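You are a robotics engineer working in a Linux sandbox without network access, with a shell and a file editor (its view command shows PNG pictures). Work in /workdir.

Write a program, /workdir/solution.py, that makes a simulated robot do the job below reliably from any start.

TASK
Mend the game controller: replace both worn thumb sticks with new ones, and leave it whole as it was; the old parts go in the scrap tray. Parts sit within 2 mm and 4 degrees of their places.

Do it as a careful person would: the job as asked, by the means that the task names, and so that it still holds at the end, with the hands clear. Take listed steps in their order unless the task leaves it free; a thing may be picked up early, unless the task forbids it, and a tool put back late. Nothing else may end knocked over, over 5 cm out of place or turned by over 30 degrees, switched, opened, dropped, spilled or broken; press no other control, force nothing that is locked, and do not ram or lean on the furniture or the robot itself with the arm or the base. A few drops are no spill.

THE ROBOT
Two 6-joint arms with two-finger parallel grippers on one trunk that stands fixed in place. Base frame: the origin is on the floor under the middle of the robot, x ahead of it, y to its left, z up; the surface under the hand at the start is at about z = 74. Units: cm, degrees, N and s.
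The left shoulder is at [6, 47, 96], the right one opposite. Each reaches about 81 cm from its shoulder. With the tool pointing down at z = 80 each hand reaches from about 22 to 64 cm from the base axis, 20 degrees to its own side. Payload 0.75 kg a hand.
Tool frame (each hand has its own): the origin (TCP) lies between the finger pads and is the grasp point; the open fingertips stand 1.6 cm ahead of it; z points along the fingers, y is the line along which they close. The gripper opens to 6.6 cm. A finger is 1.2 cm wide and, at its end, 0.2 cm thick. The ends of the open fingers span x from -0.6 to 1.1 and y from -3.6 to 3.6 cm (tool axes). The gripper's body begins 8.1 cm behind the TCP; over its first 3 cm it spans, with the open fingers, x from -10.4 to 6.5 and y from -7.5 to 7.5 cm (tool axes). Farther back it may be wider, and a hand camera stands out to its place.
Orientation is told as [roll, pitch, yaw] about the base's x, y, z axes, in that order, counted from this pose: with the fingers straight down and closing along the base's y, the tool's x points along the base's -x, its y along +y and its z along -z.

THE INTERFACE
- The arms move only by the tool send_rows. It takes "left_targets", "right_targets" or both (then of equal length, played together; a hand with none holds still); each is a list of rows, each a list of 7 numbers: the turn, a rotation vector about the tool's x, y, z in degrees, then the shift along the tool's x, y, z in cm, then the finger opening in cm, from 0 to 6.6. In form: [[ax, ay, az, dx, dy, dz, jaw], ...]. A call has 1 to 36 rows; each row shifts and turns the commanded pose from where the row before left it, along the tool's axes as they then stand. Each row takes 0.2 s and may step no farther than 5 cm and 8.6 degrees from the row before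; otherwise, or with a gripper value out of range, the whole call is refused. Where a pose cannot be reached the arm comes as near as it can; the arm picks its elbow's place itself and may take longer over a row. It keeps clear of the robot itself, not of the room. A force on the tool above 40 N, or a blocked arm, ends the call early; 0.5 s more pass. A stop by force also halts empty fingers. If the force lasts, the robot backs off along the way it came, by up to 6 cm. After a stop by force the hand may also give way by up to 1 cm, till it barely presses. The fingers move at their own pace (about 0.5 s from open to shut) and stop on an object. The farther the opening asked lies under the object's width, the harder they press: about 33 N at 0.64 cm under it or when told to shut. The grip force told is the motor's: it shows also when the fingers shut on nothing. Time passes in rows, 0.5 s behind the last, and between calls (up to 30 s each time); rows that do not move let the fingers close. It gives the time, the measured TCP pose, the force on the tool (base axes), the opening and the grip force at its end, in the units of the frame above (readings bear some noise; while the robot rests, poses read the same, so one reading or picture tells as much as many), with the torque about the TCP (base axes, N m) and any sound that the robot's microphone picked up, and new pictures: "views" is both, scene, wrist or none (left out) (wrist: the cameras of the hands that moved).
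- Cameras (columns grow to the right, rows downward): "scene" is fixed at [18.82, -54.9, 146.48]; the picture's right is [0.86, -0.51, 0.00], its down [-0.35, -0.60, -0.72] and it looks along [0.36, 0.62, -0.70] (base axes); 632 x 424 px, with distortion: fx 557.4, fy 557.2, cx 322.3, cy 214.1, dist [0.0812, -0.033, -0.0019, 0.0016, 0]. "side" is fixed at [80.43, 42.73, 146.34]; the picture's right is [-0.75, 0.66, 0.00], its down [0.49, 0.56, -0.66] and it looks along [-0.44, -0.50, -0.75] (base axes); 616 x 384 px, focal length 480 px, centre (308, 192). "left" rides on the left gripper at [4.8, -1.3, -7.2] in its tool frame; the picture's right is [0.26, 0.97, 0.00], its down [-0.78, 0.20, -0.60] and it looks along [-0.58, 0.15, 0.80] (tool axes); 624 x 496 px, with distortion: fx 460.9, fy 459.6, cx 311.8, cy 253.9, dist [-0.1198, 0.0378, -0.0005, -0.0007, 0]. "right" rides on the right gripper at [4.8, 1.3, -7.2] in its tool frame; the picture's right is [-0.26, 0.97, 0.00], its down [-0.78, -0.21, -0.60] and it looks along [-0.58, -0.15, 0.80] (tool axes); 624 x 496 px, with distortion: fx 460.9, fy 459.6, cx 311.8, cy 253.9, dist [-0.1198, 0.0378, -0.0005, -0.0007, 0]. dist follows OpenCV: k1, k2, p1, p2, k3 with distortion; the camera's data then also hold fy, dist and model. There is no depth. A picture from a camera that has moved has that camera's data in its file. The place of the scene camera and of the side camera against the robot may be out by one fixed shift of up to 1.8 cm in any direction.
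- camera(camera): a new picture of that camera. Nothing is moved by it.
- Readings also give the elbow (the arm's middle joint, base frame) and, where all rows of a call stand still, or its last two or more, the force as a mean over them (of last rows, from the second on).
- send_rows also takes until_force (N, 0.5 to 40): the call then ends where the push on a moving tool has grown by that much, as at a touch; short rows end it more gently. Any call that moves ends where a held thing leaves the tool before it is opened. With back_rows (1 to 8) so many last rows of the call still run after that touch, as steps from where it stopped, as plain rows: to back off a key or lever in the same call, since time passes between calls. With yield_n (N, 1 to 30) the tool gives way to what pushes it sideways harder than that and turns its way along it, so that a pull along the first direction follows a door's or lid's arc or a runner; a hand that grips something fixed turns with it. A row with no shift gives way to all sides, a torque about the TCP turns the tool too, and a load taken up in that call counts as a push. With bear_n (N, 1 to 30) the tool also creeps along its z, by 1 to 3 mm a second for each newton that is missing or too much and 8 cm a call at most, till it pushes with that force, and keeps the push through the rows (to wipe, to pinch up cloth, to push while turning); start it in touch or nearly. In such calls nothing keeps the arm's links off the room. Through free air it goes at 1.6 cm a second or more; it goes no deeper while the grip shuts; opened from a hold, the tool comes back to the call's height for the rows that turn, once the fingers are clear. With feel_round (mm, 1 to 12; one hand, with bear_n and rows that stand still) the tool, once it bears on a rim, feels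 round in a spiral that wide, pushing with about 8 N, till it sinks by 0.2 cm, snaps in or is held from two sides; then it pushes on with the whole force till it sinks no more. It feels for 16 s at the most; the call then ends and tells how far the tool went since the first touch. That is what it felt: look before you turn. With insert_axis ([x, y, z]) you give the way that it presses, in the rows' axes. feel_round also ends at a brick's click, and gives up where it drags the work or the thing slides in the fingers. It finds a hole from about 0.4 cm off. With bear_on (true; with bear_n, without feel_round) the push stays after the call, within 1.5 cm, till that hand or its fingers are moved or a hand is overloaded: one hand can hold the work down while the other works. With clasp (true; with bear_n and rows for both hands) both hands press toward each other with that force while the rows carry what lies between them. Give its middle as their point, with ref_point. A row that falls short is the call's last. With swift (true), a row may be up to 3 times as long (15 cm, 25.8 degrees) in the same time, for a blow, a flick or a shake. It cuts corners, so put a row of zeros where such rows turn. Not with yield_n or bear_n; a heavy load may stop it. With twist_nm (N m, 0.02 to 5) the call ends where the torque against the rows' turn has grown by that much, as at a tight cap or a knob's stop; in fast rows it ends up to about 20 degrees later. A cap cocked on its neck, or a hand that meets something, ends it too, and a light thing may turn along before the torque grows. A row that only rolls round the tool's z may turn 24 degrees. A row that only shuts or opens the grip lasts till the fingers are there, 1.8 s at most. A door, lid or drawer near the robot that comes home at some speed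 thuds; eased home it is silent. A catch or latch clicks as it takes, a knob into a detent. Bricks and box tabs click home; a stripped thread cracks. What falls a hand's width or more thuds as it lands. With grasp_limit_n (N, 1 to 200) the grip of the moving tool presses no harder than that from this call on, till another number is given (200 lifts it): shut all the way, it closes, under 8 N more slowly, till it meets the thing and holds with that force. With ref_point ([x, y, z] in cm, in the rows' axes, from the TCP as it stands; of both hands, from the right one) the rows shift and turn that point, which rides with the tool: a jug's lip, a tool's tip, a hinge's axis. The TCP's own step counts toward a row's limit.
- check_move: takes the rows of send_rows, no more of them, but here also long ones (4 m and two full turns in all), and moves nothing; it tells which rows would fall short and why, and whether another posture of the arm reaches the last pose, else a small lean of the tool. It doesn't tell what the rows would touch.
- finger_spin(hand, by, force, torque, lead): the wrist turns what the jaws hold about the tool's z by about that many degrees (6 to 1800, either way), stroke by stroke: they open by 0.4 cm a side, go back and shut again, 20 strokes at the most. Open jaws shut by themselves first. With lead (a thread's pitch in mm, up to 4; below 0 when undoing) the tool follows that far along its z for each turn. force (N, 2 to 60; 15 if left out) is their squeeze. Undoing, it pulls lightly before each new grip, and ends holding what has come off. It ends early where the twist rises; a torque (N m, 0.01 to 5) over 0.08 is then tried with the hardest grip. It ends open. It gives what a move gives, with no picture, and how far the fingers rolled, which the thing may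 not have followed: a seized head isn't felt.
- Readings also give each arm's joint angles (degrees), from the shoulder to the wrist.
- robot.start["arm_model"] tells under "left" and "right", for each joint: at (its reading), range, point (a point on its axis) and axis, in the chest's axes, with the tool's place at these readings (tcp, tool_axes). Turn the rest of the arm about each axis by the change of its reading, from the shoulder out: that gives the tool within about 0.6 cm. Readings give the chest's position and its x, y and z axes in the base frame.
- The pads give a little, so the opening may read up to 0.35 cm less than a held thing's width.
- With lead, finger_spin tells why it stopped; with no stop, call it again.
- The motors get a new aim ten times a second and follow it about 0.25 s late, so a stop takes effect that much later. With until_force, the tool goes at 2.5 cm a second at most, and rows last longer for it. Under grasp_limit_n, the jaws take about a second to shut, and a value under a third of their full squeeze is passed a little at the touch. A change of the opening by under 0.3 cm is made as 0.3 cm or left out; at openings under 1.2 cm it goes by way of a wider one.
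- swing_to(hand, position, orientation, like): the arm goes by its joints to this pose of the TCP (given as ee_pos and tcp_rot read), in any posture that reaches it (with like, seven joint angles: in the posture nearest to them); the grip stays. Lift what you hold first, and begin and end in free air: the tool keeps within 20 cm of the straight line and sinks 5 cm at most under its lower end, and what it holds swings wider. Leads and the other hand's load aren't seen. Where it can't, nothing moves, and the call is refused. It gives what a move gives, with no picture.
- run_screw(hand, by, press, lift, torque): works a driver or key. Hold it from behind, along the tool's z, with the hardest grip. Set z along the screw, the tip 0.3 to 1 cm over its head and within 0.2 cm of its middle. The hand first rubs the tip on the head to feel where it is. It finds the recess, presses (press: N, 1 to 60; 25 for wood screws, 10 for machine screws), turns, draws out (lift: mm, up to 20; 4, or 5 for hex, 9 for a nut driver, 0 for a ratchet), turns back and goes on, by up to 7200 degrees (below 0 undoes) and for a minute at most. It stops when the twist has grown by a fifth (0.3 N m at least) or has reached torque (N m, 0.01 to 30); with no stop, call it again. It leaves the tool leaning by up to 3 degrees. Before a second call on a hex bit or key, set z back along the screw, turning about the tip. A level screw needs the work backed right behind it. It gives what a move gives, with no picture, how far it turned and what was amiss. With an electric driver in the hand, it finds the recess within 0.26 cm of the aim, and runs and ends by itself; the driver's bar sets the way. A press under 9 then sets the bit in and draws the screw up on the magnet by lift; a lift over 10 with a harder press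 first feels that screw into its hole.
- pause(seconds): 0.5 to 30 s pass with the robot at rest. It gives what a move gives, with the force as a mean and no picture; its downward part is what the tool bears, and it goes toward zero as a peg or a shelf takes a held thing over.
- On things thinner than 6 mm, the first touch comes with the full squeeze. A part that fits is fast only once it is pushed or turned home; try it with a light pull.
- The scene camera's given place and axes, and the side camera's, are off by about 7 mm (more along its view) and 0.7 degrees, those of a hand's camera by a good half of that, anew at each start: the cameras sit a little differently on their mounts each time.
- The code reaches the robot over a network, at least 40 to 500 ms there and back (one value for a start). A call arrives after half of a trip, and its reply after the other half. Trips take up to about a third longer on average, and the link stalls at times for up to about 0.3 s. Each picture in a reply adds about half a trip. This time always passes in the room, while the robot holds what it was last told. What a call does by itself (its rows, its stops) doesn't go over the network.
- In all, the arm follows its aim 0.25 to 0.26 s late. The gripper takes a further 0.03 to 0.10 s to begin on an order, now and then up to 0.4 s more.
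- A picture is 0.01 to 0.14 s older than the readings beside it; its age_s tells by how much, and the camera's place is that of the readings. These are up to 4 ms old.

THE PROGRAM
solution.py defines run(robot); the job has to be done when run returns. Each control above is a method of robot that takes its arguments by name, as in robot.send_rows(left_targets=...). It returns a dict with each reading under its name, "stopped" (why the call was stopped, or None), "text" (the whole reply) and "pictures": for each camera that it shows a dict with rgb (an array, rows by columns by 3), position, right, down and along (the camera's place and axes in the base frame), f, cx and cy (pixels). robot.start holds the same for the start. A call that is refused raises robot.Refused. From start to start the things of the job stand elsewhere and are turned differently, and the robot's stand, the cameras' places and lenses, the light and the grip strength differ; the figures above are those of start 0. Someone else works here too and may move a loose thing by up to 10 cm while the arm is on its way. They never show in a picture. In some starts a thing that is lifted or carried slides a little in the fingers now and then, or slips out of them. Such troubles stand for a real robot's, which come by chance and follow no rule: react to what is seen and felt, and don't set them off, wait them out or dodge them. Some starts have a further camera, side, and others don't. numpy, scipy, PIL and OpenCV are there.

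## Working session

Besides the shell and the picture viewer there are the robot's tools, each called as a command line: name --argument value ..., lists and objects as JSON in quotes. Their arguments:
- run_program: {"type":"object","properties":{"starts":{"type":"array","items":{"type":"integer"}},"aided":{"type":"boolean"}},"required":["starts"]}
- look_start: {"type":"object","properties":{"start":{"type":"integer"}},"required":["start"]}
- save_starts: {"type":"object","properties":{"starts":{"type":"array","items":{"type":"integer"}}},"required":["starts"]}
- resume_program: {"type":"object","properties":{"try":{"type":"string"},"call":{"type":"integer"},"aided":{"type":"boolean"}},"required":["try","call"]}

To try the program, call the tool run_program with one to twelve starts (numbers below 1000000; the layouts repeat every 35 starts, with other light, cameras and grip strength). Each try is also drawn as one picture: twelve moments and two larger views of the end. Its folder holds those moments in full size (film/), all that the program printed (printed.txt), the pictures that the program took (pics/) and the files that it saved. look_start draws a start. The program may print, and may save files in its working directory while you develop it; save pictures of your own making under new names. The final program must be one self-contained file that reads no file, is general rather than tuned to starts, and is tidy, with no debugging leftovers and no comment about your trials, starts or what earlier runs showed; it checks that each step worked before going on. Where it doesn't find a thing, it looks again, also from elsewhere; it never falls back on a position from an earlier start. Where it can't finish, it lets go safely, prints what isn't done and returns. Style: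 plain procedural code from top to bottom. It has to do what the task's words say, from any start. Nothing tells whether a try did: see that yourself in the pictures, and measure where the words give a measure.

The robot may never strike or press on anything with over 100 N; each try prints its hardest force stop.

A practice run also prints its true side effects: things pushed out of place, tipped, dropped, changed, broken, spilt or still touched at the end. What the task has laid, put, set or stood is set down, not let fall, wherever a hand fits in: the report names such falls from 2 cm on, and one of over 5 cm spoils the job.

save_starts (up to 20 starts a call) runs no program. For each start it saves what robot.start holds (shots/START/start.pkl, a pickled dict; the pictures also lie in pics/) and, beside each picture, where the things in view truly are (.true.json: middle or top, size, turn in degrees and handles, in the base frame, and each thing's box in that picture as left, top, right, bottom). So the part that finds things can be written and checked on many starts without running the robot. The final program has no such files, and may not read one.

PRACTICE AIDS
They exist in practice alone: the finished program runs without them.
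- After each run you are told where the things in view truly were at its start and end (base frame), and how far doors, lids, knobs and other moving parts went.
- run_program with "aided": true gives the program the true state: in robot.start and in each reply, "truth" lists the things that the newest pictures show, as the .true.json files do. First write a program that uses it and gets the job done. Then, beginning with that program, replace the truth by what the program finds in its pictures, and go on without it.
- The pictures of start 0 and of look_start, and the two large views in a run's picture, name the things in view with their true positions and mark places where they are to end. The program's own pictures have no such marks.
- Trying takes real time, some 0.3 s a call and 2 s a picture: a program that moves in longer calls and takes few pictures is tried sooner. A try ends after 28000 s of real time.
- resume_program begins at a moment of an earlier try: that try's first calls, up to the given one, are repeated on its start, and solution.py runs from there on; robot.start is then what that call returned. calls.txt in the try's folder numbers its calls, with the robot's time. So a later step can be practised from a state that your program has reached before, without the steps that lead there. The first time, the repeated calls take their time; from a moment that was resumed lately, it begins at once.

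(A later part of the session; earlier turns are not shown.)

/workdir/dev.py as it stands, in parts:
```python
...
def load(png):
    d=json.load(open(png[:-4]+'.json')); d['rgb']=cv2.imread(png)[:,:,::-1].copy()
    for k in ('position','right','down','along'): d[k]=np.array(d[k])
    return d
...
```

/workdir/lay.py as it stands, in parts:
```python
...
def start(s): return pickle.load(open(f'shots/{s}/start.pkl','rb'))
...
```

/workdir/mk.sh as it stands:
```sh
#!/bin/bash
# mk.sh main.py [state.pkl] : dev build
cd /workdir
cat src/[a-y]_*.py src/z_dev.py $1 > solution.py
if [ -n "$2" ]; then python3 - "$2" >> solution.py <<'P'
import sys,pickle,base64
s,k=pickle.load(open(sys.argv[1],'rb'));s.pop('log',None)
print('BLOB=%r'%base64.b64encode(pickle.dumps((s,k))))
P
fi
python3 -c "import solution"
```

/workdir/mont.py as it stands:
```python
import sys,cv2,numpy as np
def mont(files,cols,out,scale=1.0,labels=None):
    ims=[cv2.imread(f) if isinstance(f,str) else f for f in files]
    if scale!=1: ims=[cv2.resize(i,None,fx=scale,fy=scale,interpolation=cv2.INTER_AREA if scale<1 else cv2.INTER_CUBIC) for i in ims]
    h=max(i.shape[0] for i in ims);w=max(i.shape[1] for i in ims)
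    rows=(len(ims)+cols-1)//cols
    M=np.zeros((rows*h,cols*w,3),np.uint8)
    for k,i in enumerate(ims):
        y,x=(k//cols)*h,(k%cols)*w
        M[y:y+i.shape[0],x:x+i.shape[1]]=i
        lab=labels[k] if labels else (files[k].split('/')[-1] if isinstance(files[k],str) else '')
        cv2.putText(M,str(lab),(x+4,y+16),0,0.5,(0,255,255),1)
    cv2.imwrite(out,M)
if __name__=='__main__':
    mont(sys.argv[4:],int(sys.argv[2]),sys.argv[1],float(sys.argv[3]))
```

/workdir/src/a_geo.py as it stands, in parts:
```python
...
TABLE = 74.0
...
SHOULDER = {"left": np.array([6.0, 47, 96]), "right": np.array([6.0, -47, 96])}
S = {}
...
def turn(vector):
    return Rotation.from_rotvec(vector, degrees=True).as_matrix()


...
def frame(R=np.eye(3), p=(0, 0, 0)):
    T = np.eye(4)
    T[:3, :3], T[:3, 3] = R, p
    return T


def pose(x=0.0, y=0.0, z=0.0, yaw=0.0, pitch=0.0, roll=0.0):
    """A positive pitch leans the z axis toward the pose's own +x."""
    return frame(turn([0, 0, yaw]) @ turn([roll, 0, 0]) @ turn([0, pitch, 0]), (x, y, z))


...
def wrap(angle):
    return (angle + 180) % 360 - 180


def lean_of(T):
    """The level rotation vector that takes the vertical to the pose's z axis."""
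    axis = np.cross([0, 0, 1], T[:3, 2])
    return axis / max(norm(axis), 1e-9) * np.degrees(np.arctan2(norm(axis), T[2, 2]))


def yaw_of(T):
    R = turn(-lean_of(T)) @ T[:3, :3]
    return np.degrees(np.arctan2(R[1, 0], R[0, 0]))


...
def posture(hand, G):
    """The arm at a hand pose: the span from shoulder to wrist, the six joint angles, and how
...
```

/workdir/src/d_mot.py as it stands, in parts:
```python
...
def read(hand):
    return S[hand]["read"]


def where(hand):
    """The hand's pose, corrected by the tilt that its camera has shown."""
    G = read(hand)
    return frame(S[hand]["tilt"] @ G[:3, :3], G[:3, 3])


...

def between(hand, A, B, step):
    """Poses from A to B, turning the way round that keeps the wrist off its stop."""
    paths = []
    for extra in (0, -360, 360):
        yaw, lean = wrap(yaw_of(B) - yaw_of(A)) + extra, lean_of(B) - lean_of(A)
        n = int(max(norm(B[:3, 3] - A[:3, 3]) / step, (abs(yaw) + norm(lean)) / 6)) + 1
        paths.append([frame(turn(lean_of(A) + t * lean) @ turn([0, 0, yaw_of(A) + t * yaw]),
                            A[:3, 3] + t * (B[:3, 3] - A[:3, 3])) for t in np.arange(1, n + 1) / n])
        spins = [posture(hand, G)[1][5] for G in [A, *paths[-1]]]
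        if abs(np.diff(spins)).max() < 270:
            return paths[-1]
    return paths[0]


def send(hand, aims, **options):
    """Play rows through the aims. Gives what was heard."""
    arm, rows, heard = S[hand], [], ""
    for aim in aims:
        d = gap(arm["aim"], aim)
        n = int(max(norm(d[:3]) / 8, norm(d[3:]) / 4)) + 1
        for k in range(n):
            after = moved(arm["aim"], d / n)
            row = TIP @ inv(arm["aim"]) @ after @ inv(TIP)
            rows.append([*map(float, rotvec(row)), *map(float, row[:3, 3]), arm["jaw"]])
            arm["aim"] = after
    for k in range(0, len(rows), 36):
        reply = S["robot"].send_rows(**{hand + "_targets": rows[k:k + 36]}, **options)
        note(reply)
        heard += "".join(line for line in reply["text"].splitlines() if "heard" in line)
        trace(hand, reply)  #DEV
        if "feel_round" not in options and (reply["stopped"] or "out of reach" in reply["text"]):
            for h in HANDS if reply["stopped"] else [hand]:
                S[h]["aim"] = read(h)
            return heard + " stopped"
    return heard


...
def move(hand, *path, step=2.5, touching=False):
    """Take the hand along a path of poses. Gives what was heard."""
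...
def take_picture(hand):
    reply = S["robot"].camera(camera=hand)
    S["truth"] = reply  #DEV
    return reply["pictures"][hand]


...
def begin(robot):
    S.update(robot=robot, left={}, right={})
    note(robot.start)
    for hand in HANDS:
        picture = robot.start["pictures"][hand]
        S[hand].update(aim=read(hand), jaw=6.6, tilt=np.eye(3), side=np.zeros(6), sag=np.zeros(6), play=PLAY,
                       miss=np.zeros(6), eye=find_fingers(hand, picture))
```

View /workdir/v/a.png

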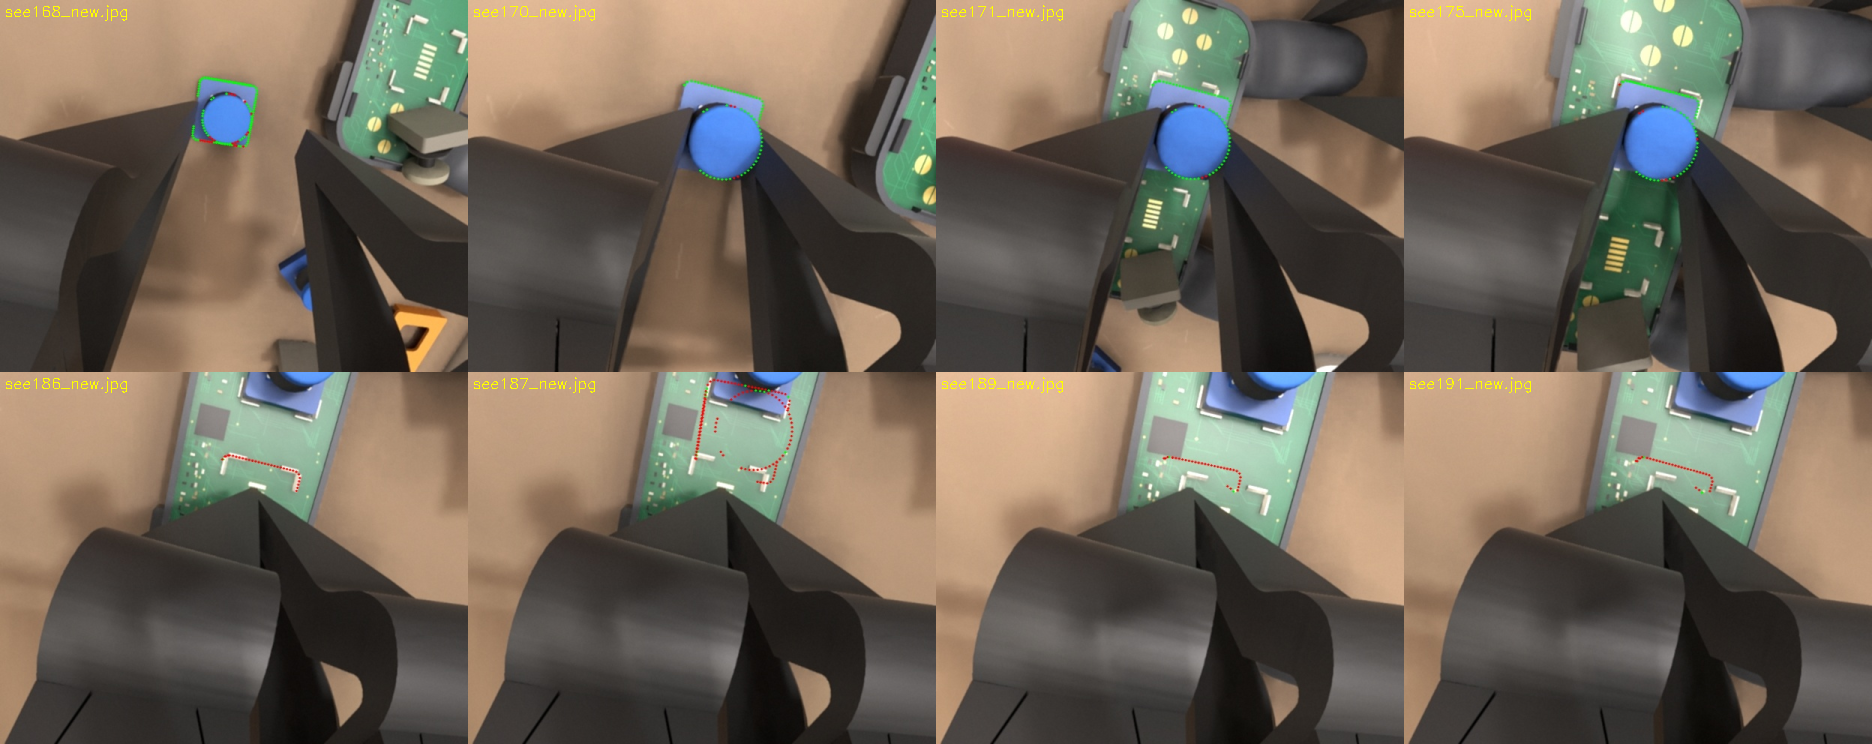

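```bash
cd /workdir && python3 - <<'P'
s=open('src/d_mot.py').read()
a=s.index('def between('); b=s.index('def send(')
s=s[:a]+'''def between(hand, A, B, step):
    """Poses from A to B, turning the way round that keeps the wrist off its stop."""
    first, last = (turn([0, 0, -yaw_of(T)]) @ lean_of(T) for T in (A, B))
    paths = []
    for extra in (0, -360, 360):
        yaw = wrap(yaw_of(B) - yaw_of(A)) + extra
        n = int(max(norm(B[:3, 3] - A[:3, 3]) / step, (abs(yaw) + norm(last - first)) / 6)) + 1
        paths.append([frame(turn([0, 0, yaw_of(A) + t * yaw]) @ turn(first + t * (last - first)),
                            A[:3, 3] + t * (B[:3, 3] - A[:3, 3])) for t in np.arange(1, n + 1) / n])
        spins = [posture(hand, G)[1][5] for G in [A, *paths[-1]]]
        if abs(np.diff(spins)).max() < 270:
            return paths[-1]
    return paths[0]


'''+s[b:]
open('src/d_mot.py','w').write(s)
P
cat > e14.py <<'P'
def viewpoint(hand, x, y, height=25):
    way = 1 if hand == "left" else -1
    v = np.array([min(x, 50), y + 7 * way]) - SHOULDER[hand][:2]
    return pose(*SHOULDER[hand][:2] + v * min(1, 54 / norm(v)), TABLE + height, 90 * way, 20)
REST = {"left": pose(30, 36, 98, 90, 20), "right": pose(30, -36, 98, -90, 20)}
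def run(robot):
    begin(robot); out = []
    move(robot and 'right', REST['right'], step=4)
    for h, views in (('left', ((43, 29), (43, 4))), ('right', ((43, 0), (48, -22)))):
        for v in views:
            move(h, viewpoint(h, *v), step=4); p = take_picture(h)
            out.append((h, p, where(h), S[h]['eye'], S['truth'].get('truth')))
        move(h, REST[h], step=4)
    r = robot.camera(camera='scene'); out.append(('scene', r['pictures']['scene'], None, None, r.get('truth')))
    pickle.dump(out, open('survey.pkl', 'wb'))
P
./mk.sh e14.py
```

```text
(no output)
```

run_program --starts '[3,4,8,11,13,14,16,20,23,24,25,26]' --aided true

```text
start 3: the program ran to its end; ended at 22 s after 12 calls; force stops 0; side effects: none; picture: runs/025_start3/film.png
truly, at the start (base frame, cm): game controller middle [37.9, -3.3, 75.1], turned -113.0 degrees; new thumb stick middle [46.8, 11.5, 75.3], turned 81.0 degrees; new thumb stick middle [50.0, 18.8, 75.3], turned 73.0 degrees; stick retainer middle [39.8, -4.1, 75.7], turned -113.0 degrees; controller faceplate middle [40.1, -4.2, 76.1], turned -113.0 degrees; worn thumb stick middle [40.7, -2.0, 76.6], turned -113.0 degrees; worn thumb stick middle [38.9, -6.2, 76.6], turned -113.0 degrees; scrap top [55.1, 0.3, 74.4], turned 9.0 degrees; scrap tray middle [55.1, 0.3, 75.4], turned 9.0 degrees; phone frame middle [37.6, 46.0, 75.4], turned -90.0 degrees; flat battery middle [46.8, 46.0, 75.4], turned -90.0 degrees; large parts rest middle [46.8, 46.0, 74.9], turned -90.0 degrees
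truly, at the end (base frame, cm): game controller middle [37.9, -3.3, 75.1], turned -113.0 degrees; new thumb stick middle [46.8, 11.5, 75.3], turned 81.0 degrees; new thumb stick middle [50.0, 18.8, 75.3], turned 73.0 degrees; controller faceplate middle [40.1, -4.2, 76.1], turned -113.0 degrees; worn thumb stick middle [40.7, -2.0, 76.6], turned -113.0 degrees; worn thumb stick middle [38.9, -6.2, 76.6], turned -113.0 degrees; scrap top [55.1, 0.3, 74.4], turned 9.0 degrees; phone frame middle [37.6, 46.0, 75.4], turned -90.0 degrees; cloth tray middle [46.8, -40.0, 75.1], turned -90.0 degrees; flat battery middle [46.8, 46.0, 75.4], turned -90.0 degrees; large parts rest middle [46.8, 46.0, 74.9], turned -90.0 degrees; phone back shell middle [56.0, 46.0, 75.5], turned -90.0 degrees

start 4: the program ran to its end; ended at 23 s after 12 calls; force stops 0; side effects: none; picture: runs/025_start4/film.png
truly, at the start (base frame, cm): game controller middle [36.1, 3.0, 75.1], turned -129.0 degrees; new thumb stick middle [50.2, 9.2, 75.3], turned 103.0 degrees; new thumb stick middle [39.1, -11.0, 75.3], turned -33.0 degrees; controller faceplate middle [37.9, 1.5, 76.1], turned -129.0 degrees; worn thumb stick middle [39.1, 3.5, 76.6], turned -129.0 degrees; worn thumb stick middle [36.3, -0.1, 76.6], turned -129.0 degrees; scrap top [43.8, -22.0, 74.4], turned -90.0 degrees; scrap tray middle [43.8, -22.0, 75.4], turned -90.0 degrees; flat battery middle [36.8, 41.0, 75.4], turned -90.0 degrees; large parts rest middle [36.8, 41.0, 74.9], turned -90.0 degrees; phone back shell middle [46.0, 41.0, 75.5], turned -90.0 degrees; cloth tray middle [36.8, -45.0, 75.1], turned -90.0 degrees; phone frame middle [27.6, 41.0, 75.4], turned -90.0 degrees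; controller leaflet middle [65.9, -5.6, 87.3], turned -91.0 degrees
truly, at the end (base frame, cm): game controller middle [36.1, 3.0, 75.1], turned -129.0 degrees; new thumb stick middle [50.2, 9.2, 75.3], turned 103.0 degrees; new thumb stick middle [39.1, -11.0, 75.3], turned -33.0 degrees; stick retainer middle [37.7, 1.7, 75.7], turned -129.0 degrees; controller faceplate middle [37.9, 1.5, 76.1], turned -129.0 degrees; worn thumb stick middle [39.1, 3.5, 76.6], turned -129.0 degrees; worn thumb stick middle [36.3, -0.1, 76.6], turned -129.0 degrees; scrap top [43.8, -22.0, 74.4], turned -90.0 degrees; phone frame middle [27.6, 41.0, 75.4], turned -90.0 degrees; flat battery middle [36.8, 41.0, 75.4], turned -90.0 degrees; large parts rest middle [36.8, 41.0, 74.9], turned -90.0 degrees; cloth tray middle [36.8, -45.0, 75.1], turned -90.0 degrees; phone back shell middle [46.0, 41.0, 75.5], turned -90.0 degrees; scrap tray middle [43.8, -22.0, 75.4], turned -90.0 degrees

start 8: the program ran to its end; ended at 24 s after 12 calls; force stops 0; side effects: none; picture: runs/025_start8/film.png
truly, at the start (base frame, cm): game controller middle [35.2, -8.8, 75.1], turned -101.0 degrees; new thumb stick middle [44.9, 24.3, 75.3], turned -42.0 degrees; new thumb stick middle [44.5, 17.4, 75.3], turned -122.0 degrees; stick retainer middle [37.2, -9.2, 75.7], turned -101.0 degrees; controller faceplate middle [37.5, -9.3, 76.1], turned -101.0 degrees; worn thumb stick middle [37.7, -7.0, 76.6], turned -101.0 degrees; worn thumb stick middle [36.8, -11.5, 76.6], turned -101.0 degrees; scrap top [43.8, -27.0, 74.4], turned -90.0 degrees; scrap tray middle [43.8, -27.0, 75.4], turned -90.0 degrees; controller leaflet middle [62.8, 7.4, 87.3], turned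 -87.0 degrees; flat battery middle [36.8, 36.0, 75.4], turned -90.0 degrees; phone frame middle [27.6, 36.0, 75.4], turned -90.0 degrees; large parts rest middle [36.8, 36.0, 74.9], turned -90.0 degrees; phone back shell middle [46.0, 36.0, 75.5], turned -90.0 degrees
truly, at the end (base frame, cm): game controller middle [35.2, -8.8, 75.1], turned -101.0 degrees; new thumb stick middle [44.9, 24.3, 75.3], turned -42.0 degrees; new thumb stick middle [44.5, 17.4, 75.3], turned -122.0 degrees; controller faceplate middle [37.5, -9.3, 76.1], turned -101.0 degrees; worn thumb stick middle [37.7, -7.0, 76.6], turned -101.0 degrees; worn thumb stick middle [36.8, -11.5, 76.6], turned -101.0 degrees; scrap top [43.8, -27.0, 74.4], turned -90.0 degrees; phone frame middle [27.6, 36.0, 75.4], turned -90.0 degrees; flat battery middle [36.8, 36.0, 75.4], turned -90.0 degrees; large parts rest middle [36.8, 36.0, 74.9], turned -90.0 degrees; phone back shell middle [46.0, 36.0, 75.5], turned -90.0 degrees; cloth tray middle [36.8, -50.0, 75.1], turned -90.0 degrees; scrap tray middle [43.8, -27.0, 75.4], turned -90.0 degrees; phone leaflet middle [64.7, 56.5, 87.3], turned -90.0 degrees

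start 11: the program ran to its end; ended at 22 s after 12 calls; force stops 0; side effects: none; picture: runs/025_start11/film.png
truly, at the start (base frame, cm): game controller middle [35.9, -4.7, 75.1], turned -100.0 degrees; new thumb stick middle [45.1, 15.3, 75.3], turned -111.0 degrees; new thumb stick middle [51.1, -5.4, 75.3], turned -36.0 degrees; stick retainer middle [37.9, -5.0, 75.7], turned -100.0 degrees; controller faceplate middle [38.2, -5.1, 76.1], turned -100.0 degrees; worn thumb stick middle [38.3, -2.8, 76.6], turned -100.0 degrees; worn thumb stick middle [37.6, -7.3, 76.6], turned -100.0 degrees; scrap top [43.8, -22.0, 74.4], turned -90.0 degrees; controller leaflet middle [66.8, -6.4, 87.3], turned -95.0 degrees; scrap tray middle [43.8, -22.0, 75.4], turned -90.0 degrees; phone frame middle [27.6, 41.0, 75.4], turned -90.0 degrees; large parts rest middle [36.8, 41.0, 74.9], turned -90.0 degrees; phone back shell middle [46.0, 41.0, 75.5], turned -90.0 degrees
truly, at the end (base frame, cm): game controller middle [35.9, -4.7, 75.1], turned -100.0 degrees; new thumb stick middle [45.1, 15.3, 75.3], turned -111.0 degrees; new thumb stick middle [51.1, -5.4, 75.3], turned -36.0 degrees; controller faceplate middle [38.2, -5.1, 76.1], turned -100.0 degrees; worn thumb stick middle [38.3, -2.8, 76.6], turned -100.0 degrees; worn thumb stick middle [37.6, -7.3, 76.6], turned -100.0 degrees; scrap top [43.8, -22.0, 74.4], turned -90.0 degrees; phone frame middle [27.6, 41.0, 75.4], turned -90.0 degrees; flat battery middle [36.8, 41.0, 75.4], turned -90.0 degrees; large parts rest middle [36.8, 41.0, 74.9], turned -90.0 degrees; cloth tray middle [36.8, -45.0, 75.1], turned -90.0 degrees; phone back shell middle [46.0, 41.0, 75.5],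 turned -90.0 degrees; scrap tray middle [43.8, -22.0, 75.4], turned -90.0 degrees

start 13: the program ran to its end; ended at 21 s after 12 calls; force stops 0; side effects: none; picture: runs/025_start13/film.png
truly, at the start (base frame, cm): game controller middle [52.1, 23.2, 75.1], turned -16.0 degrees; new thumb stick middle [41.1, 5.3, 75.3], turned -42.0 degrees; new thumb stick middle [51.6, 7.2, 75.3], turned 138.0 degrees; stick retainer middle [52.7, 25.3, 75.7], turned -16.0 degrees; controller faceplate middle [52.8, 25.5, 76.1], turned -16.0 degrees; worn thumb stick middle [50.5, 25.9, 76.6], turned -16.0 degrees; worn thumb stick middle [54.9, 24.6, 76.6], turned -16.0 degrees; scrap top [53.8, -12.0, 74.4], turned -90.0 degrees; flat battery middle [46.8, 51.0, 75.4], turned -90.0 degrees; phone frame middle [37.6, 51.0, 75.4], turned -90.0 degrees; scrap tray middle [53.8, -12.0, 75.4], turned -90.0 degrees; large parts rest middle [46.8, 51.0, 74.9], turned -90.0 degrees; phone back shell middle [56.0, 51.0, 75.5], turned -90.0 degrees; cloth tray middle [46.8, -35.0, 75.1], turned -90.0 degrees; controller leaflet middle [77.4, 17.8, 87.3], turned -83.0 degrees
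truly, at the end (base frame, cm): game controller middle [52.1, 23.2, 75.1], turned -16.0 degrees; new thumb stick middle [41.1, 5.3, 75.3], turned -42.0 degrees; new thumb stick middle [51.6, 7.2, 75.3], turned 138.0 degrees; stick retainer middle [52.7, 25.3, 75.7], turned -16.0 degrees; controller faceplate middle [52.8, 25.5, 76.1], turned -16.0 degrees; worn thumb stick middle [50.5, 25.9, 76.6], turned -16.0 degrees; worn thumb stick middle [54.9, 24.6, 76.6], turned -16.0 degrees; scrap top [53.8, -12.0, 74.4], turned -90.0 degrees; phone frame middle [37.6, 51.0, 75.4], turned -90.0 degrees; cloth tray middle [46.8, -35.0, 75.1], turned -90.0 degrees; flat battery middle [46.8, 51.0, 75.4], turned -90.0 degrees; large parts rest middle [46.8, 51.0, 74.9], turned -90.0 degrees; phone back shell middle [56.0, 51.0, 75.5], turned -90.0 degrees; scrap tray middle [53.8, -12.0, 75.4], turned -90.0 degrees

start 14: the program ran to its end; ended at 22 s after 12 calls; force stops 0; side effects: none; picture: runs/025_start14/film.png
truly, at the start (base frame, cm): game controller middle [48.5, 15.0, 75.1], turned -61.0 degrees; new thumb stick middle [56.5, 27.7, 75.3], turned 156.0 degrees; new thumb stick middle [57.7, 32.8, 75.3], turned -177.0 degrees; stick retainer middle [50.4, 16.0, 75.7], turned -61.0 degrees; controller faceplate middle [50.6, 16.1, 76.1], turned -61.0 degrees; worn thumb stick middle [49.2, 18.0, 76.6], turned -61.0 degrees; worn thumb stick middle [51.5, 14.0, 76.6], turned -61.0 degrees; scrap top [58.8, -12.0, 74.4], turned -90.0 degrees; phone frame middle [42.6, 51.0, 75.4], turned -90.0 degrees; scrap tray middle [58.8, -12.0, 75.4], turned -90.0 degrees; flat battery middle [51.8, 51.0, 75.4], turned -90.0 degrees; large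 parts rest middle [51.8, 51.0, 74.9], turned -90.0 degrees; phone back shell middle [61.0, 51.0, 75.5], turned -90.0 degrees; cloth tray middle [51.8, -35.0, 75.1], turned -90.0 degrees
truly, at the end (base frame, cm): game controller middle [48.5, 15.0, 75.1], turned -61.0 degrees; new thumb stick middle [56.5, 27.7, 75.3], turned 156.0 degrees; new thumb stick middle [57.7, 32.8, 75.3], turned -177.0 degrees; controller faceplate middle [50.6, 16.1, 76.1], turned -61.0 degrees; worn thumb stick middle [49.2, 18.0, 76.6], turned -61.0 degrees; worn thumb stick middle [51.5, 14.0, 76.6], turned -61.0 degrees; scrap top [58.8, -12.0, 74.4], turned -90.0 degrees; phone frame middle [42.6, 51.0, 75.4], turned -90.0 degrees; cloth tray middle [51.8, -35.0, 75.1], turned -90.0 degrees; flat battery middle [51.8, 51.0, 75.4], turned -90.0 degrees; large parts rest middle [51.8, 51.0, 74.9], turned -90.0 degrees; phone back shell middle [61.0, 51.0, 75.5], turned -90.0 degrees

start 16: the program ran to its end; ended at 21 s after 12 calls; force stops 0; side effects: none; picture: runs/025_start16/film.png
truly, at the start (base frame, cm): game controller middle [36.2, 24.3, 75.1], turned -80.0 degrees; new thumb stick middle [43.1, 11.8, 75.3], turned -132.0 degrees; new thumb stick middle [48.8, 7.1, 75.3], turned -125.0 degrees; stick retainer middle [38.3, 24.7, 75.7], turned -80.0 degrees; controller faceplate middle [38.6, 24.7, 76.1], turned -80.0 degrees; worn thumb stick middle [37.9, 26.9, 76.6], turned -80.0 degrees; worn thumb stick middle [38.7, 22.4, 76.6], turned -80.0 degrees; scrap top [53.8, -12.0, 74.4], turned -90.0 degrees; phone frame middle [37.6, 51.0, 75.4], turned -90.0 degrees; flat battery middle [46.8, 51.0, 75.4], turned -90.0 degrees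; large parts rest middle [46.8, 51.0, 74.9], turned -90.0 degrees; cloth tray middle [46.8, -35.0, 75.1], turned -90.0 degrees; phone back shell middle [56.0, 51.0, 75.5], turned -90.0 degrees; four-hole caddy middle [51.5, -95.5, 75.4], turned -90.0 degrees; lens brush middle [34.3, -97.3, 74.8], turned 90.0 degrees
truly, at the end (base frame, cm): game controller middle [36.2, 24.3, 75.1], turned -80.0 degrees; new thumb stick middle [43.1, 11.8, 75.3], turned -132.0 degrees; new thumb stick middle [48.8, 7.1, 75.3], turned -125.0 degrees; stick retainer middle [38.3, 24.7, 75.7], turned -80.0 degrees; controller faceplate middle [38.6, 24.7, 76.1], turned -80.0 degrees; worn thumb stick middle [37.9, 26.9, 76.6], turned -80.0 degrees; worn thumb stick middle [38.7, 22.4, 76.6], turned -80.0 degrees; scrap top [53.8, -12.0, 74.4], turned -90.0 degrees; phone frame middle [37.6, 51.0, 75.4], turned -90.0 degrees; cloth tray middle [46.8, -35.0, 75.1], turned -90.0 degrees; flat battery middle [46.8, 51.0, 75.4], turned -90.0 degrees; large parts rest middle [46.8, 51.0, 74.9], turned -90.0 degrees; phone back shell middle [56.0, 51.0, 75.5], turned -90.0 degrees; scrap tray middle [53.8, -12.0, 75.4], turned -90.0 degrees

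start 20: the program ran to its end; ended at 22 s after 12 calls; force stops 0; side effects: none; picture: runs/025_start20/film.png
truly, at the start (base frame, cm): game controller middle [26.5, 11.6, 75.1], turned -60.0 degrees; new thumb stick middle [39.5, 18.9, 75.3], turned 21.0 degrees; new thumb stick middle [43.9, 4.5, 75.3], turned -117.0 degrees; stick retainer middle [28.3, 12.6, 75.7], turned -60.0 degrees; controller faceplate middle [28.5, 12.8, 76.1], turned -60.0 degrees; worn thumb stick middle [27.1, 14.6, 76.6], turned -60.0 degrees; worn thumb stick middle [29.4, 10.7, 76.6], turned -60.0 degrees; scrap top [43.8, -12.0, 74.4], turned -90.0 degrees; scrap tray middle [43.8, -12.0, 75.4], turned -90.0 degrees; flat battery middle [36.8, 51.0, 75.4], turned -90.0 degrees; phone frame middle [27.6, 51.0, 75.4], turned -90.0 degrees; large parts rest middle [36.8, 51.0, 74.9], turned -90.0 degrees; phone back shell middle [46.0, 51.0, 75.5], turned -90.0 degrees; cloth tray middle [36.8, -35.0, 75.1], turned -90.0 degrees; controller leaflet middle [68.4, 16.2, 87.3], turned -78.0 degrees
truly, at the end (base frame, cm): game controller middle [26.5, 11.6, 75.1], turned -60.0 degrees; new thumb stick middle [39.5, 18.9, 75.3], turned 21.0 degrees; new thumb stick middle [43.9, 4.5, 75.3], turned -117.0 degrees; stick retainer middle [28.3, 12.6, 75.7], turned -60.0 degrees; controller faceplate middle [28.5, 12.8, 76.1], turned -60.0 degrees; worn thumb stick middle [27.1, 14.6, 76.6], turned -60.0 degrees; worn thumb stick middle [29.4, 10.7, 76.6], turned -60.0 degrees; scrap top [43.8, -12.0, 74.4], turned -90.0 degrees; cloth tray middle [36.8, -35.0, 75.1], turned -90.0 degrees; phone frame middle [27.6, 51.0, 75.4], turned -90.0 degrees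; flat battery middle [36.8, 51.0, 75.4], turned -90.0 degrees; large parts rest middle [36.8, 51.0, 74.9], turned -90.0 degrees; phone back shell middle [46.0, 51.0, 75.5], turned -90.0 degrees; scrap tray middle [43.8, -12.0, 75.4], turned -90.0 degrees

start 23: the program ran to its end; ended at 25 s after 12 calls; force stops 0; side effects: none; picture: runs/025_start23/film.png
truly, at the start (base frame, cm): game controller middle [33.6, -7.2, 75.1], turned -67.0 degrees; new thumb stick middle [44.9, -11.3, 75.3], turned 141.0 degrees; new thumb stick middle [54.0, 19.2, 75.3], turned -41.0 degrees; stick retainer middle [35.5, -6.4, 75.7], turned -67.0 degrees; controller faceplate middle [35.8, -6.3, 76.1], turned -67.0 degrees; worn thumb stick middle [34.6, -4.3, 76.6], turned -67.0 degrees; worn thumb stick middle [36.4, -8.5, 76.6], turned -67.0 degrees; scrap top [48.8, -27.0, 74.4], turned -90.0 degrees; scrap tray middle [48.8, -27.0, 75.4], turned -90.0 degrees; phone frame middle [32.6, 36.0, 75.4], turned -90.0 degrees; flat battery middle [41.8, 36.0, 75.4], turned -90.0 degrees; large parts rest middle [41.8, 36.0, 74.9], turned -90.0 degrees; phone back shell middle [51.0, 36.0, 75.5], turned -90.0 degrees; cloth tray middle [41.8, -50.0, 75.1], turned -90.0 degrees
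truly, at the end (base frame, cm): game controller middle [33.6, -7.2, 75.1], turned -67.0 degrees; new thumb stick middle [44.9, -11.3, 75.3], turned 141.0 degrees; new thumb stick middle [54.0, 19.2, 75.3], turned -41.0 degrees; controller faceplate middle [35.8, -6.3, 76.1], turned -67.0 degrees; worn thumb stick middle [34.6, -4.3, 76.6], turned -67.0 degrees; worn thumb stick middle [36.4, -8.5, 76.6], turned -67.0 degrees; scrap top [48.8, -27.0, 74.4], turned -90.0 degrees; phone frame middle [32.6, 36.0, 75.4], turned -90.0 degrees; flat battery middle [41.8, 36.0, 75.4], turned -90.0 degrees; large parts rest middle [41.8, 36.0, 74.9], turned -90.0 degrees; cloth tray middle [41.8, -50.0, 75.1], turned -90.0 degrees; phone back shell middle [51.0, 36.0, 75.5], turned -90.0 degrees; scrap tray middle [48.8, -27.0, 75.4], turned -90.0 degrees

start 24: the program ran to its end; ended at 21 s after 12 calls; force stops 0; side effects: none; picture: runs/025_start24/film.png
truly, at the start (base frame, cm): game controller middle [38.7, 10.4, 75.1], turned -127.0 degrees; new thumb stick middle [50.8, 0.0, 75.3], turned -79.0 degrees; new thumb stick middle [51.9, 27.4, 75.3], turned -31.0 degrees; stick retainer middle [40.3, 9.2, 75.7], turned -127.0 degrees; controller faceplate middle [40.6, 9.0, 76.1], turned -127.0 degrees; worn thumb stick middle [41.7, 11.0, 76.6], turned -127.0 degrees; worn thumb stick middle [39.0, 7.3, 76.6], turned -127.0 degrees; scrap top [38.7, -10.4, 74.4], turned 154.0 degrees; scrap tray middle [38.7, -10.4, 75.4], turned 154.0 degrees; controller leaflet middle [68.4, -5.7, 87.3], turned -78.0 degrees; phone frame middle [27.6, 41.0, 75.4], turned -90.0 degrees; flat battery middle [36.8, 41.0, 75.4], turned -90.0 degrees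; large parts rest middle [36.8, 41.0, 74.9], turned -90.0 degrees; phone back shell middle [46.0, 41.0, 75.5], turned -90.0 degrees
truly, at the end (base frame, cm): game controller middle [38.7, 10.4, 75.1], turned -127.0 degrees; new thumb stick middle [50.8, 0.0, 75.3], turned -79.0 degrees; new thumb stick middle [51.9, 27.4, 75.3], turned -31.0 degrees; stick retainer middle [40.3, 9.2, 75.7], turned -127.0 degrees; controller faceplate middle [40.6, 9.0, 76.1], turned -127.0 degrees; worn thumb stick middle [41.7, 11.0, 76.6], turned -127.0 degrees; worn thumb stick middle [39.0, 7.3, 76.6], turned -127.0 degrees; scrap top [38.7, -10.4, 74.4], turned 154.0 degrees; phone frame middle [27.6, 41.0, 75.4], turned -90.0 degrees; flat battery middle [36.8, 41.0, 75.4], turned -90.0 degrees; large parts rest middle [36.8, 41.0, 74.9], turned -90.0 degrees; cloth tray middle [36.8, -45.0, 75.1], turned -90.0 degrees; phone back shell middle [46.0, 41.0, 75.5], turned -90.0 degrees; scrap tray middle [38.7, -10.4, 75.4], turned 154.0 degrees

start 25: the program ran to its end; ended at 23 s after 12 calls; force stops 0; side effects: none; picture: runs/025_start25/film.png
truly, at the start (base frame, cm): game controller middle [47.1, 9.8, 75.1], turned -72.0 degrees; new thumb stick middle [69.9, 30.5, 75.3], turned -59.0 degrees; new thumb stick middle [59.4, 6.9, 75.3], turned 117.0 degrees; stick retainer middle [49.1, 10.4, 75.7], turned -72.0 degrees; controller faceplate middle [49.4, 10.5, 76.1], turned -72.0 degrees; worn thumb stick middle [48.4, 12.6, 76.6], turned -72.0 degrees; worn thumb stick middle [49.8, 8.2, 76.6], turned -72.0 degrees; scrap top [58.8, -17.0, 74.4], turned -90.0 degrees; scrap tray middle [58.8, -17.0, 75.4], turned -90.0 degrees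; phone frame middle [42.6, 46.0, 75.4], turned -90.0 degrees; flat battery middle [51.8, 46.0, 75.4], turned -90.0 degrees; large parts rest middle [51.8, 46.0, 74.9], turned -90.0 degrees; cloth tray middle [51.8, -40.0, 75.1], turned -90.0 degrees; phone back shell middle [61.0, 46.0, 75.5], turned -90.0 degrees
truly, at the end (base frame, cm): game controller middle [47.1, 9.8, 75.1], turned -72.0 degrees; new thumb stick middle [69.9, 30.5, 75.3], turned -59.0 degrees; new thumb stick middle [59.4, 6.9, 75.3], turned 117.0 degrees; stick retainer middle [49.1, 10.4, 75.7], turned -72.0 degrees; controller faceplate middle [49.4, 10.5, 76.1], turned -72.0 degrees; worn thumb stick middle [48.4, 12.6, 76.6], turned -72.0 degrees; worn thumb stick middle [49.8, 8.2, 76.6], turned -72.0 degrees; scrap top [58.8, -17.0, 74.4], turned -90.0 degrees; phone frame middle [42.6, 46.0, 75.4], turned -90.0 degrees; cloth tray middle [51.8, -40.0, 75.1], turned -90.0 degrees; flat battery middle [51.8, 46.0, 75.4], turned -90.0 degrees; large parts rest middle [51.8, 46.0, 74.9], turned -90.0 degrees; phone back shell middle [61.0, 46.0, 75.5], turned -90.0 degrees; scrap tray middle [58.8, -17.0, 75.4], turned -90.0 degrees

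start 26: the program ran to its end; ended at 22 s after 12 calls; force stops 0; side effects: none; picture: runs/025_start26/film.png
truly, at the start (base frame, cm): game controller middle [37.5, 17.9, 75.1], turned -132.0 degrees; new thumb stick middle [35.1, 34.5, 75.3], turned -160.0 degrees; new thumb stick middle [40.2, 4.3, 75.3], turned 171.0 degrees; stick retainer middle [39.0, 16.5, 75.7], turned -132.0 degrees; controller faceplate middle [39.2, 16.3, 76.1], turned -132.0 degrees; worn thumb stick middle [40.6, 18.2, 76.6], turned -132.0 degrees; worn thumb stick middle [37.5, 14.8, 76.6], turned -132.0 degrees; scrap top [43.8, -7.0, 74.4], turned -90.0 degrees; scrap tray middle [43.8, -7.0, 75.4], turned -90.0 degrees; flat battery middle [36.8, 56.0, 75.4], turned -90.0 degrees; phone frame middle [27.6, 56.0, 75.4], turned -90.0 degrees; large parts rest middle [36.8, 56.0, 74.9], turned -90.0 degrees; phone back shell middle [46.0, 56.0, 75.5], turned -90.0 degrees; controller leaflet middle [66.9, 22.2, 87.3], turned -91.0 degrees; cloth tray middle [36.8, -30.0, 75.1], turned -90.0 degrees
truly, at the end (base frame, cm): game controller middle [37.5, 17.9, 75.1], turned -132.0 degrees; new thumb stick middle [35.1, 34.5, 75.3], turned -160.0 degrees; new thumb stick middle [40.2, 4.3, 75.3], turned 171.0 degrees; stick retainer middle [39.0, 16.5, 75.7], turned -132.0 degrees; controller faceplate middle [39.2, 16.3, 76.1], turned -132.0 degrees; worn thumb stick middle [40.6, 18.2, 76.6], turned -132.0 degrees; worn thumb stick middle [37.5, 14.8, 76.6], turned -132.0 degrees; scrap top [43.8, -7.0, 74.4], turned -90.0 degrees; cloth tray middle [36.8, -30.0, 75.1], turned -90.0 degrees; phone frame middle [27.6, 56.0, 75.4], turned -90.0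 degrees; flat battery middle [36.8, 56.0, 75.4], turned -90.0 degrees; large parts rest middle [36.8, 56.0, 74.9], turned -90.0 degrees; phone back shell middle [46.0, 56.0, 75.5], turned -90.0 degrees; scrap tray middle [43.8, -7.0, 75.4], turned -90.0 degrees; controller leaflet middle [66.9, 22.2, 87.3], turned -91.0 degrees
```

```bash
cd /workdir
python3 - <<'P'
exec(open('dv.py').read())
ims=[]
for s in (4,8,24,25):
    for h,p,G,eye,t in pickle.load(open(f'runs/025_start{s}/survey.pkl','rb')): ims.append(p['rgb'][:,:,::-1].copy())
mont(ims,5,'v/a.png',0.58)
P
```

```text
(no output)
```

View /workdir/v/a.png

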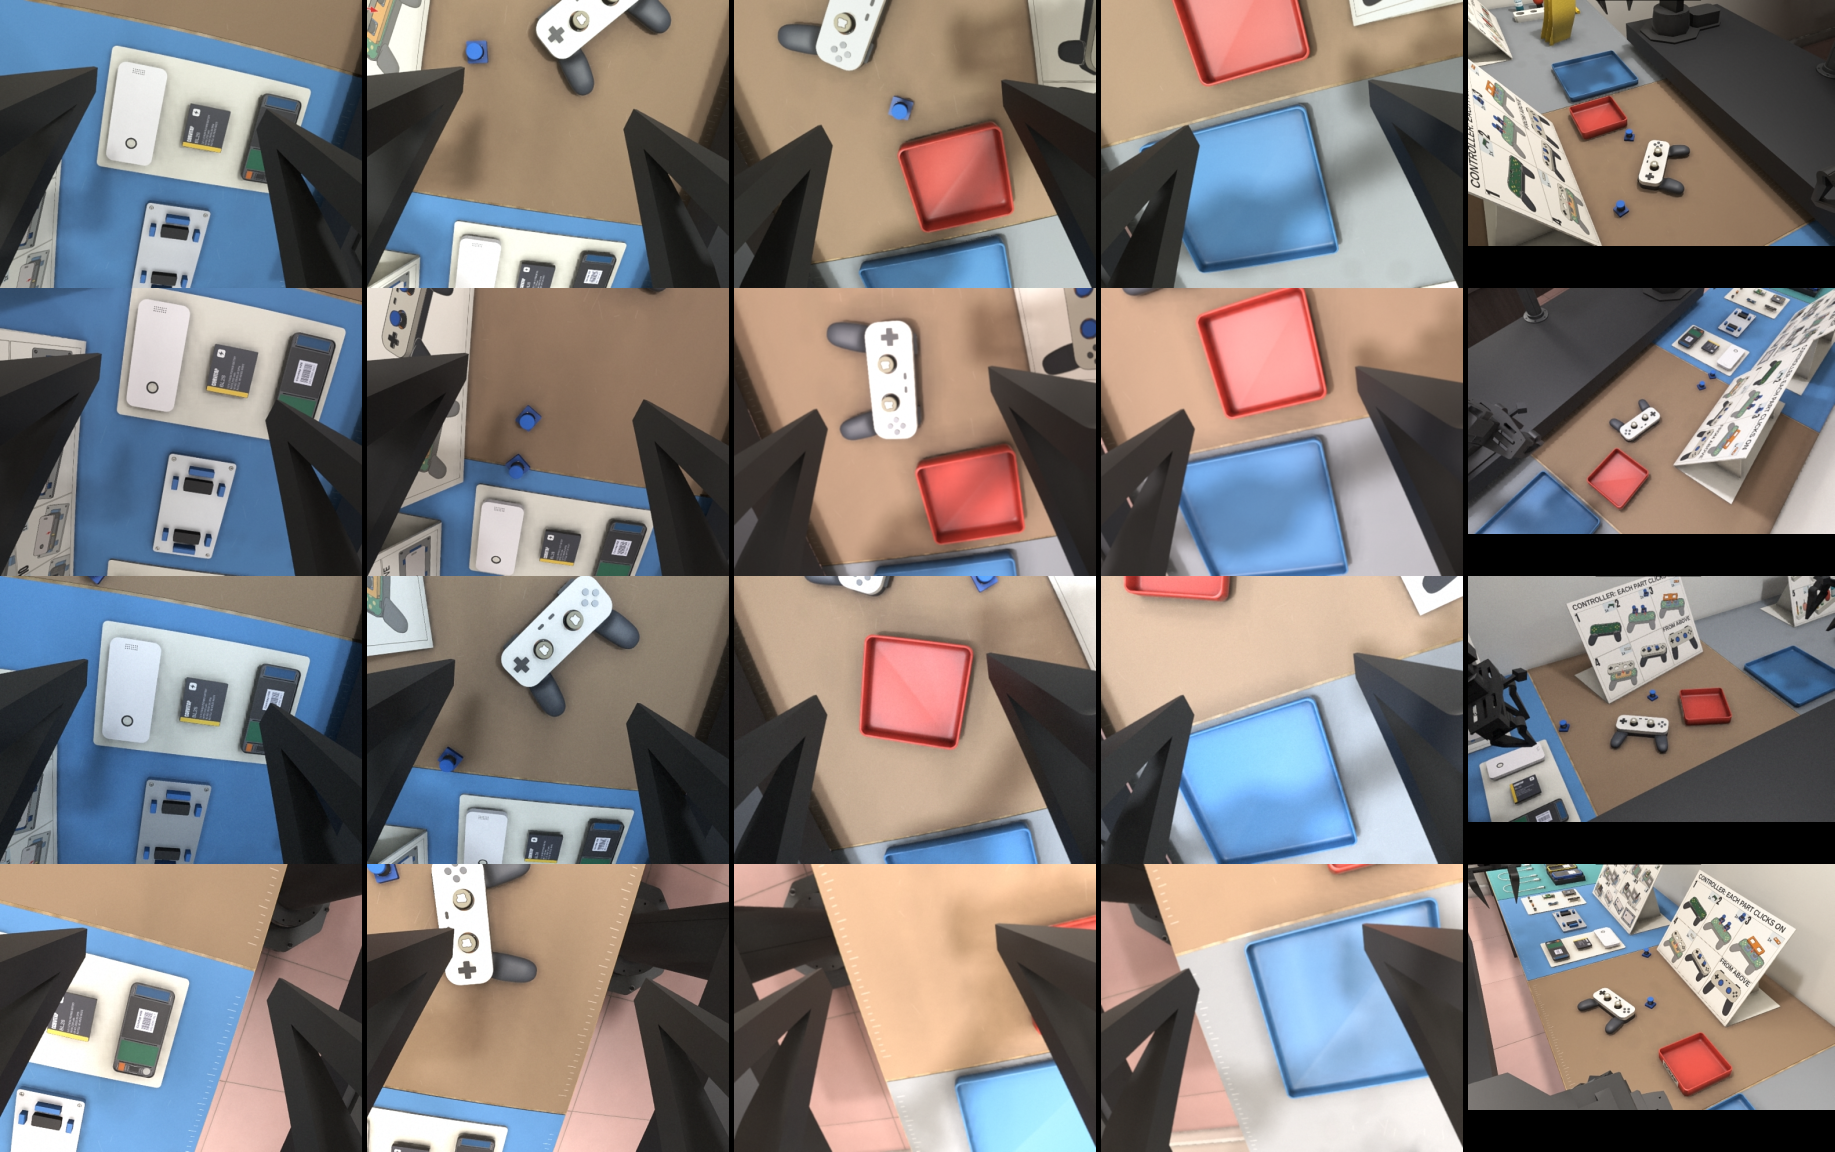

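```bash
cd /workdir && cat > e14.py <<'P'
def viewpoint(hand, x, y):
    way = 1 if hand == "left" else -1
    v = np.array([x, y + 6 * way]) - SHOULDER[hand][:2]
    return pose(*SHOULDER[hand][:2] + v * min(1, 58 / norm(v)), TABLE + 30, 90 * way, 35)
REST = {"left": pose(30, 36, 100, 90, 20), "right": pose(30, -36, 100, -90, 20)}
def run(robot):
    begin(robot); out = []
    move('right', REST['right'], step=4)
    for h, views in (('left', ((44, 30), (44, 19), (44, 8), (44, -4))), ('right', ((50, -6), (50, -20)))):
        for v in views:
            move(h, viewpoint(h, *v), step=4); p = take_picture(h)
            out.append((h, p, where(h), S[h]['eye'], S['truth'].get('truth')))
        move(h, REST[h], step=4)
    pickle.dump(out, open('survey.pkl', 'wb'))
P
./mk.sh e14.py
```

```text
(no output)
```

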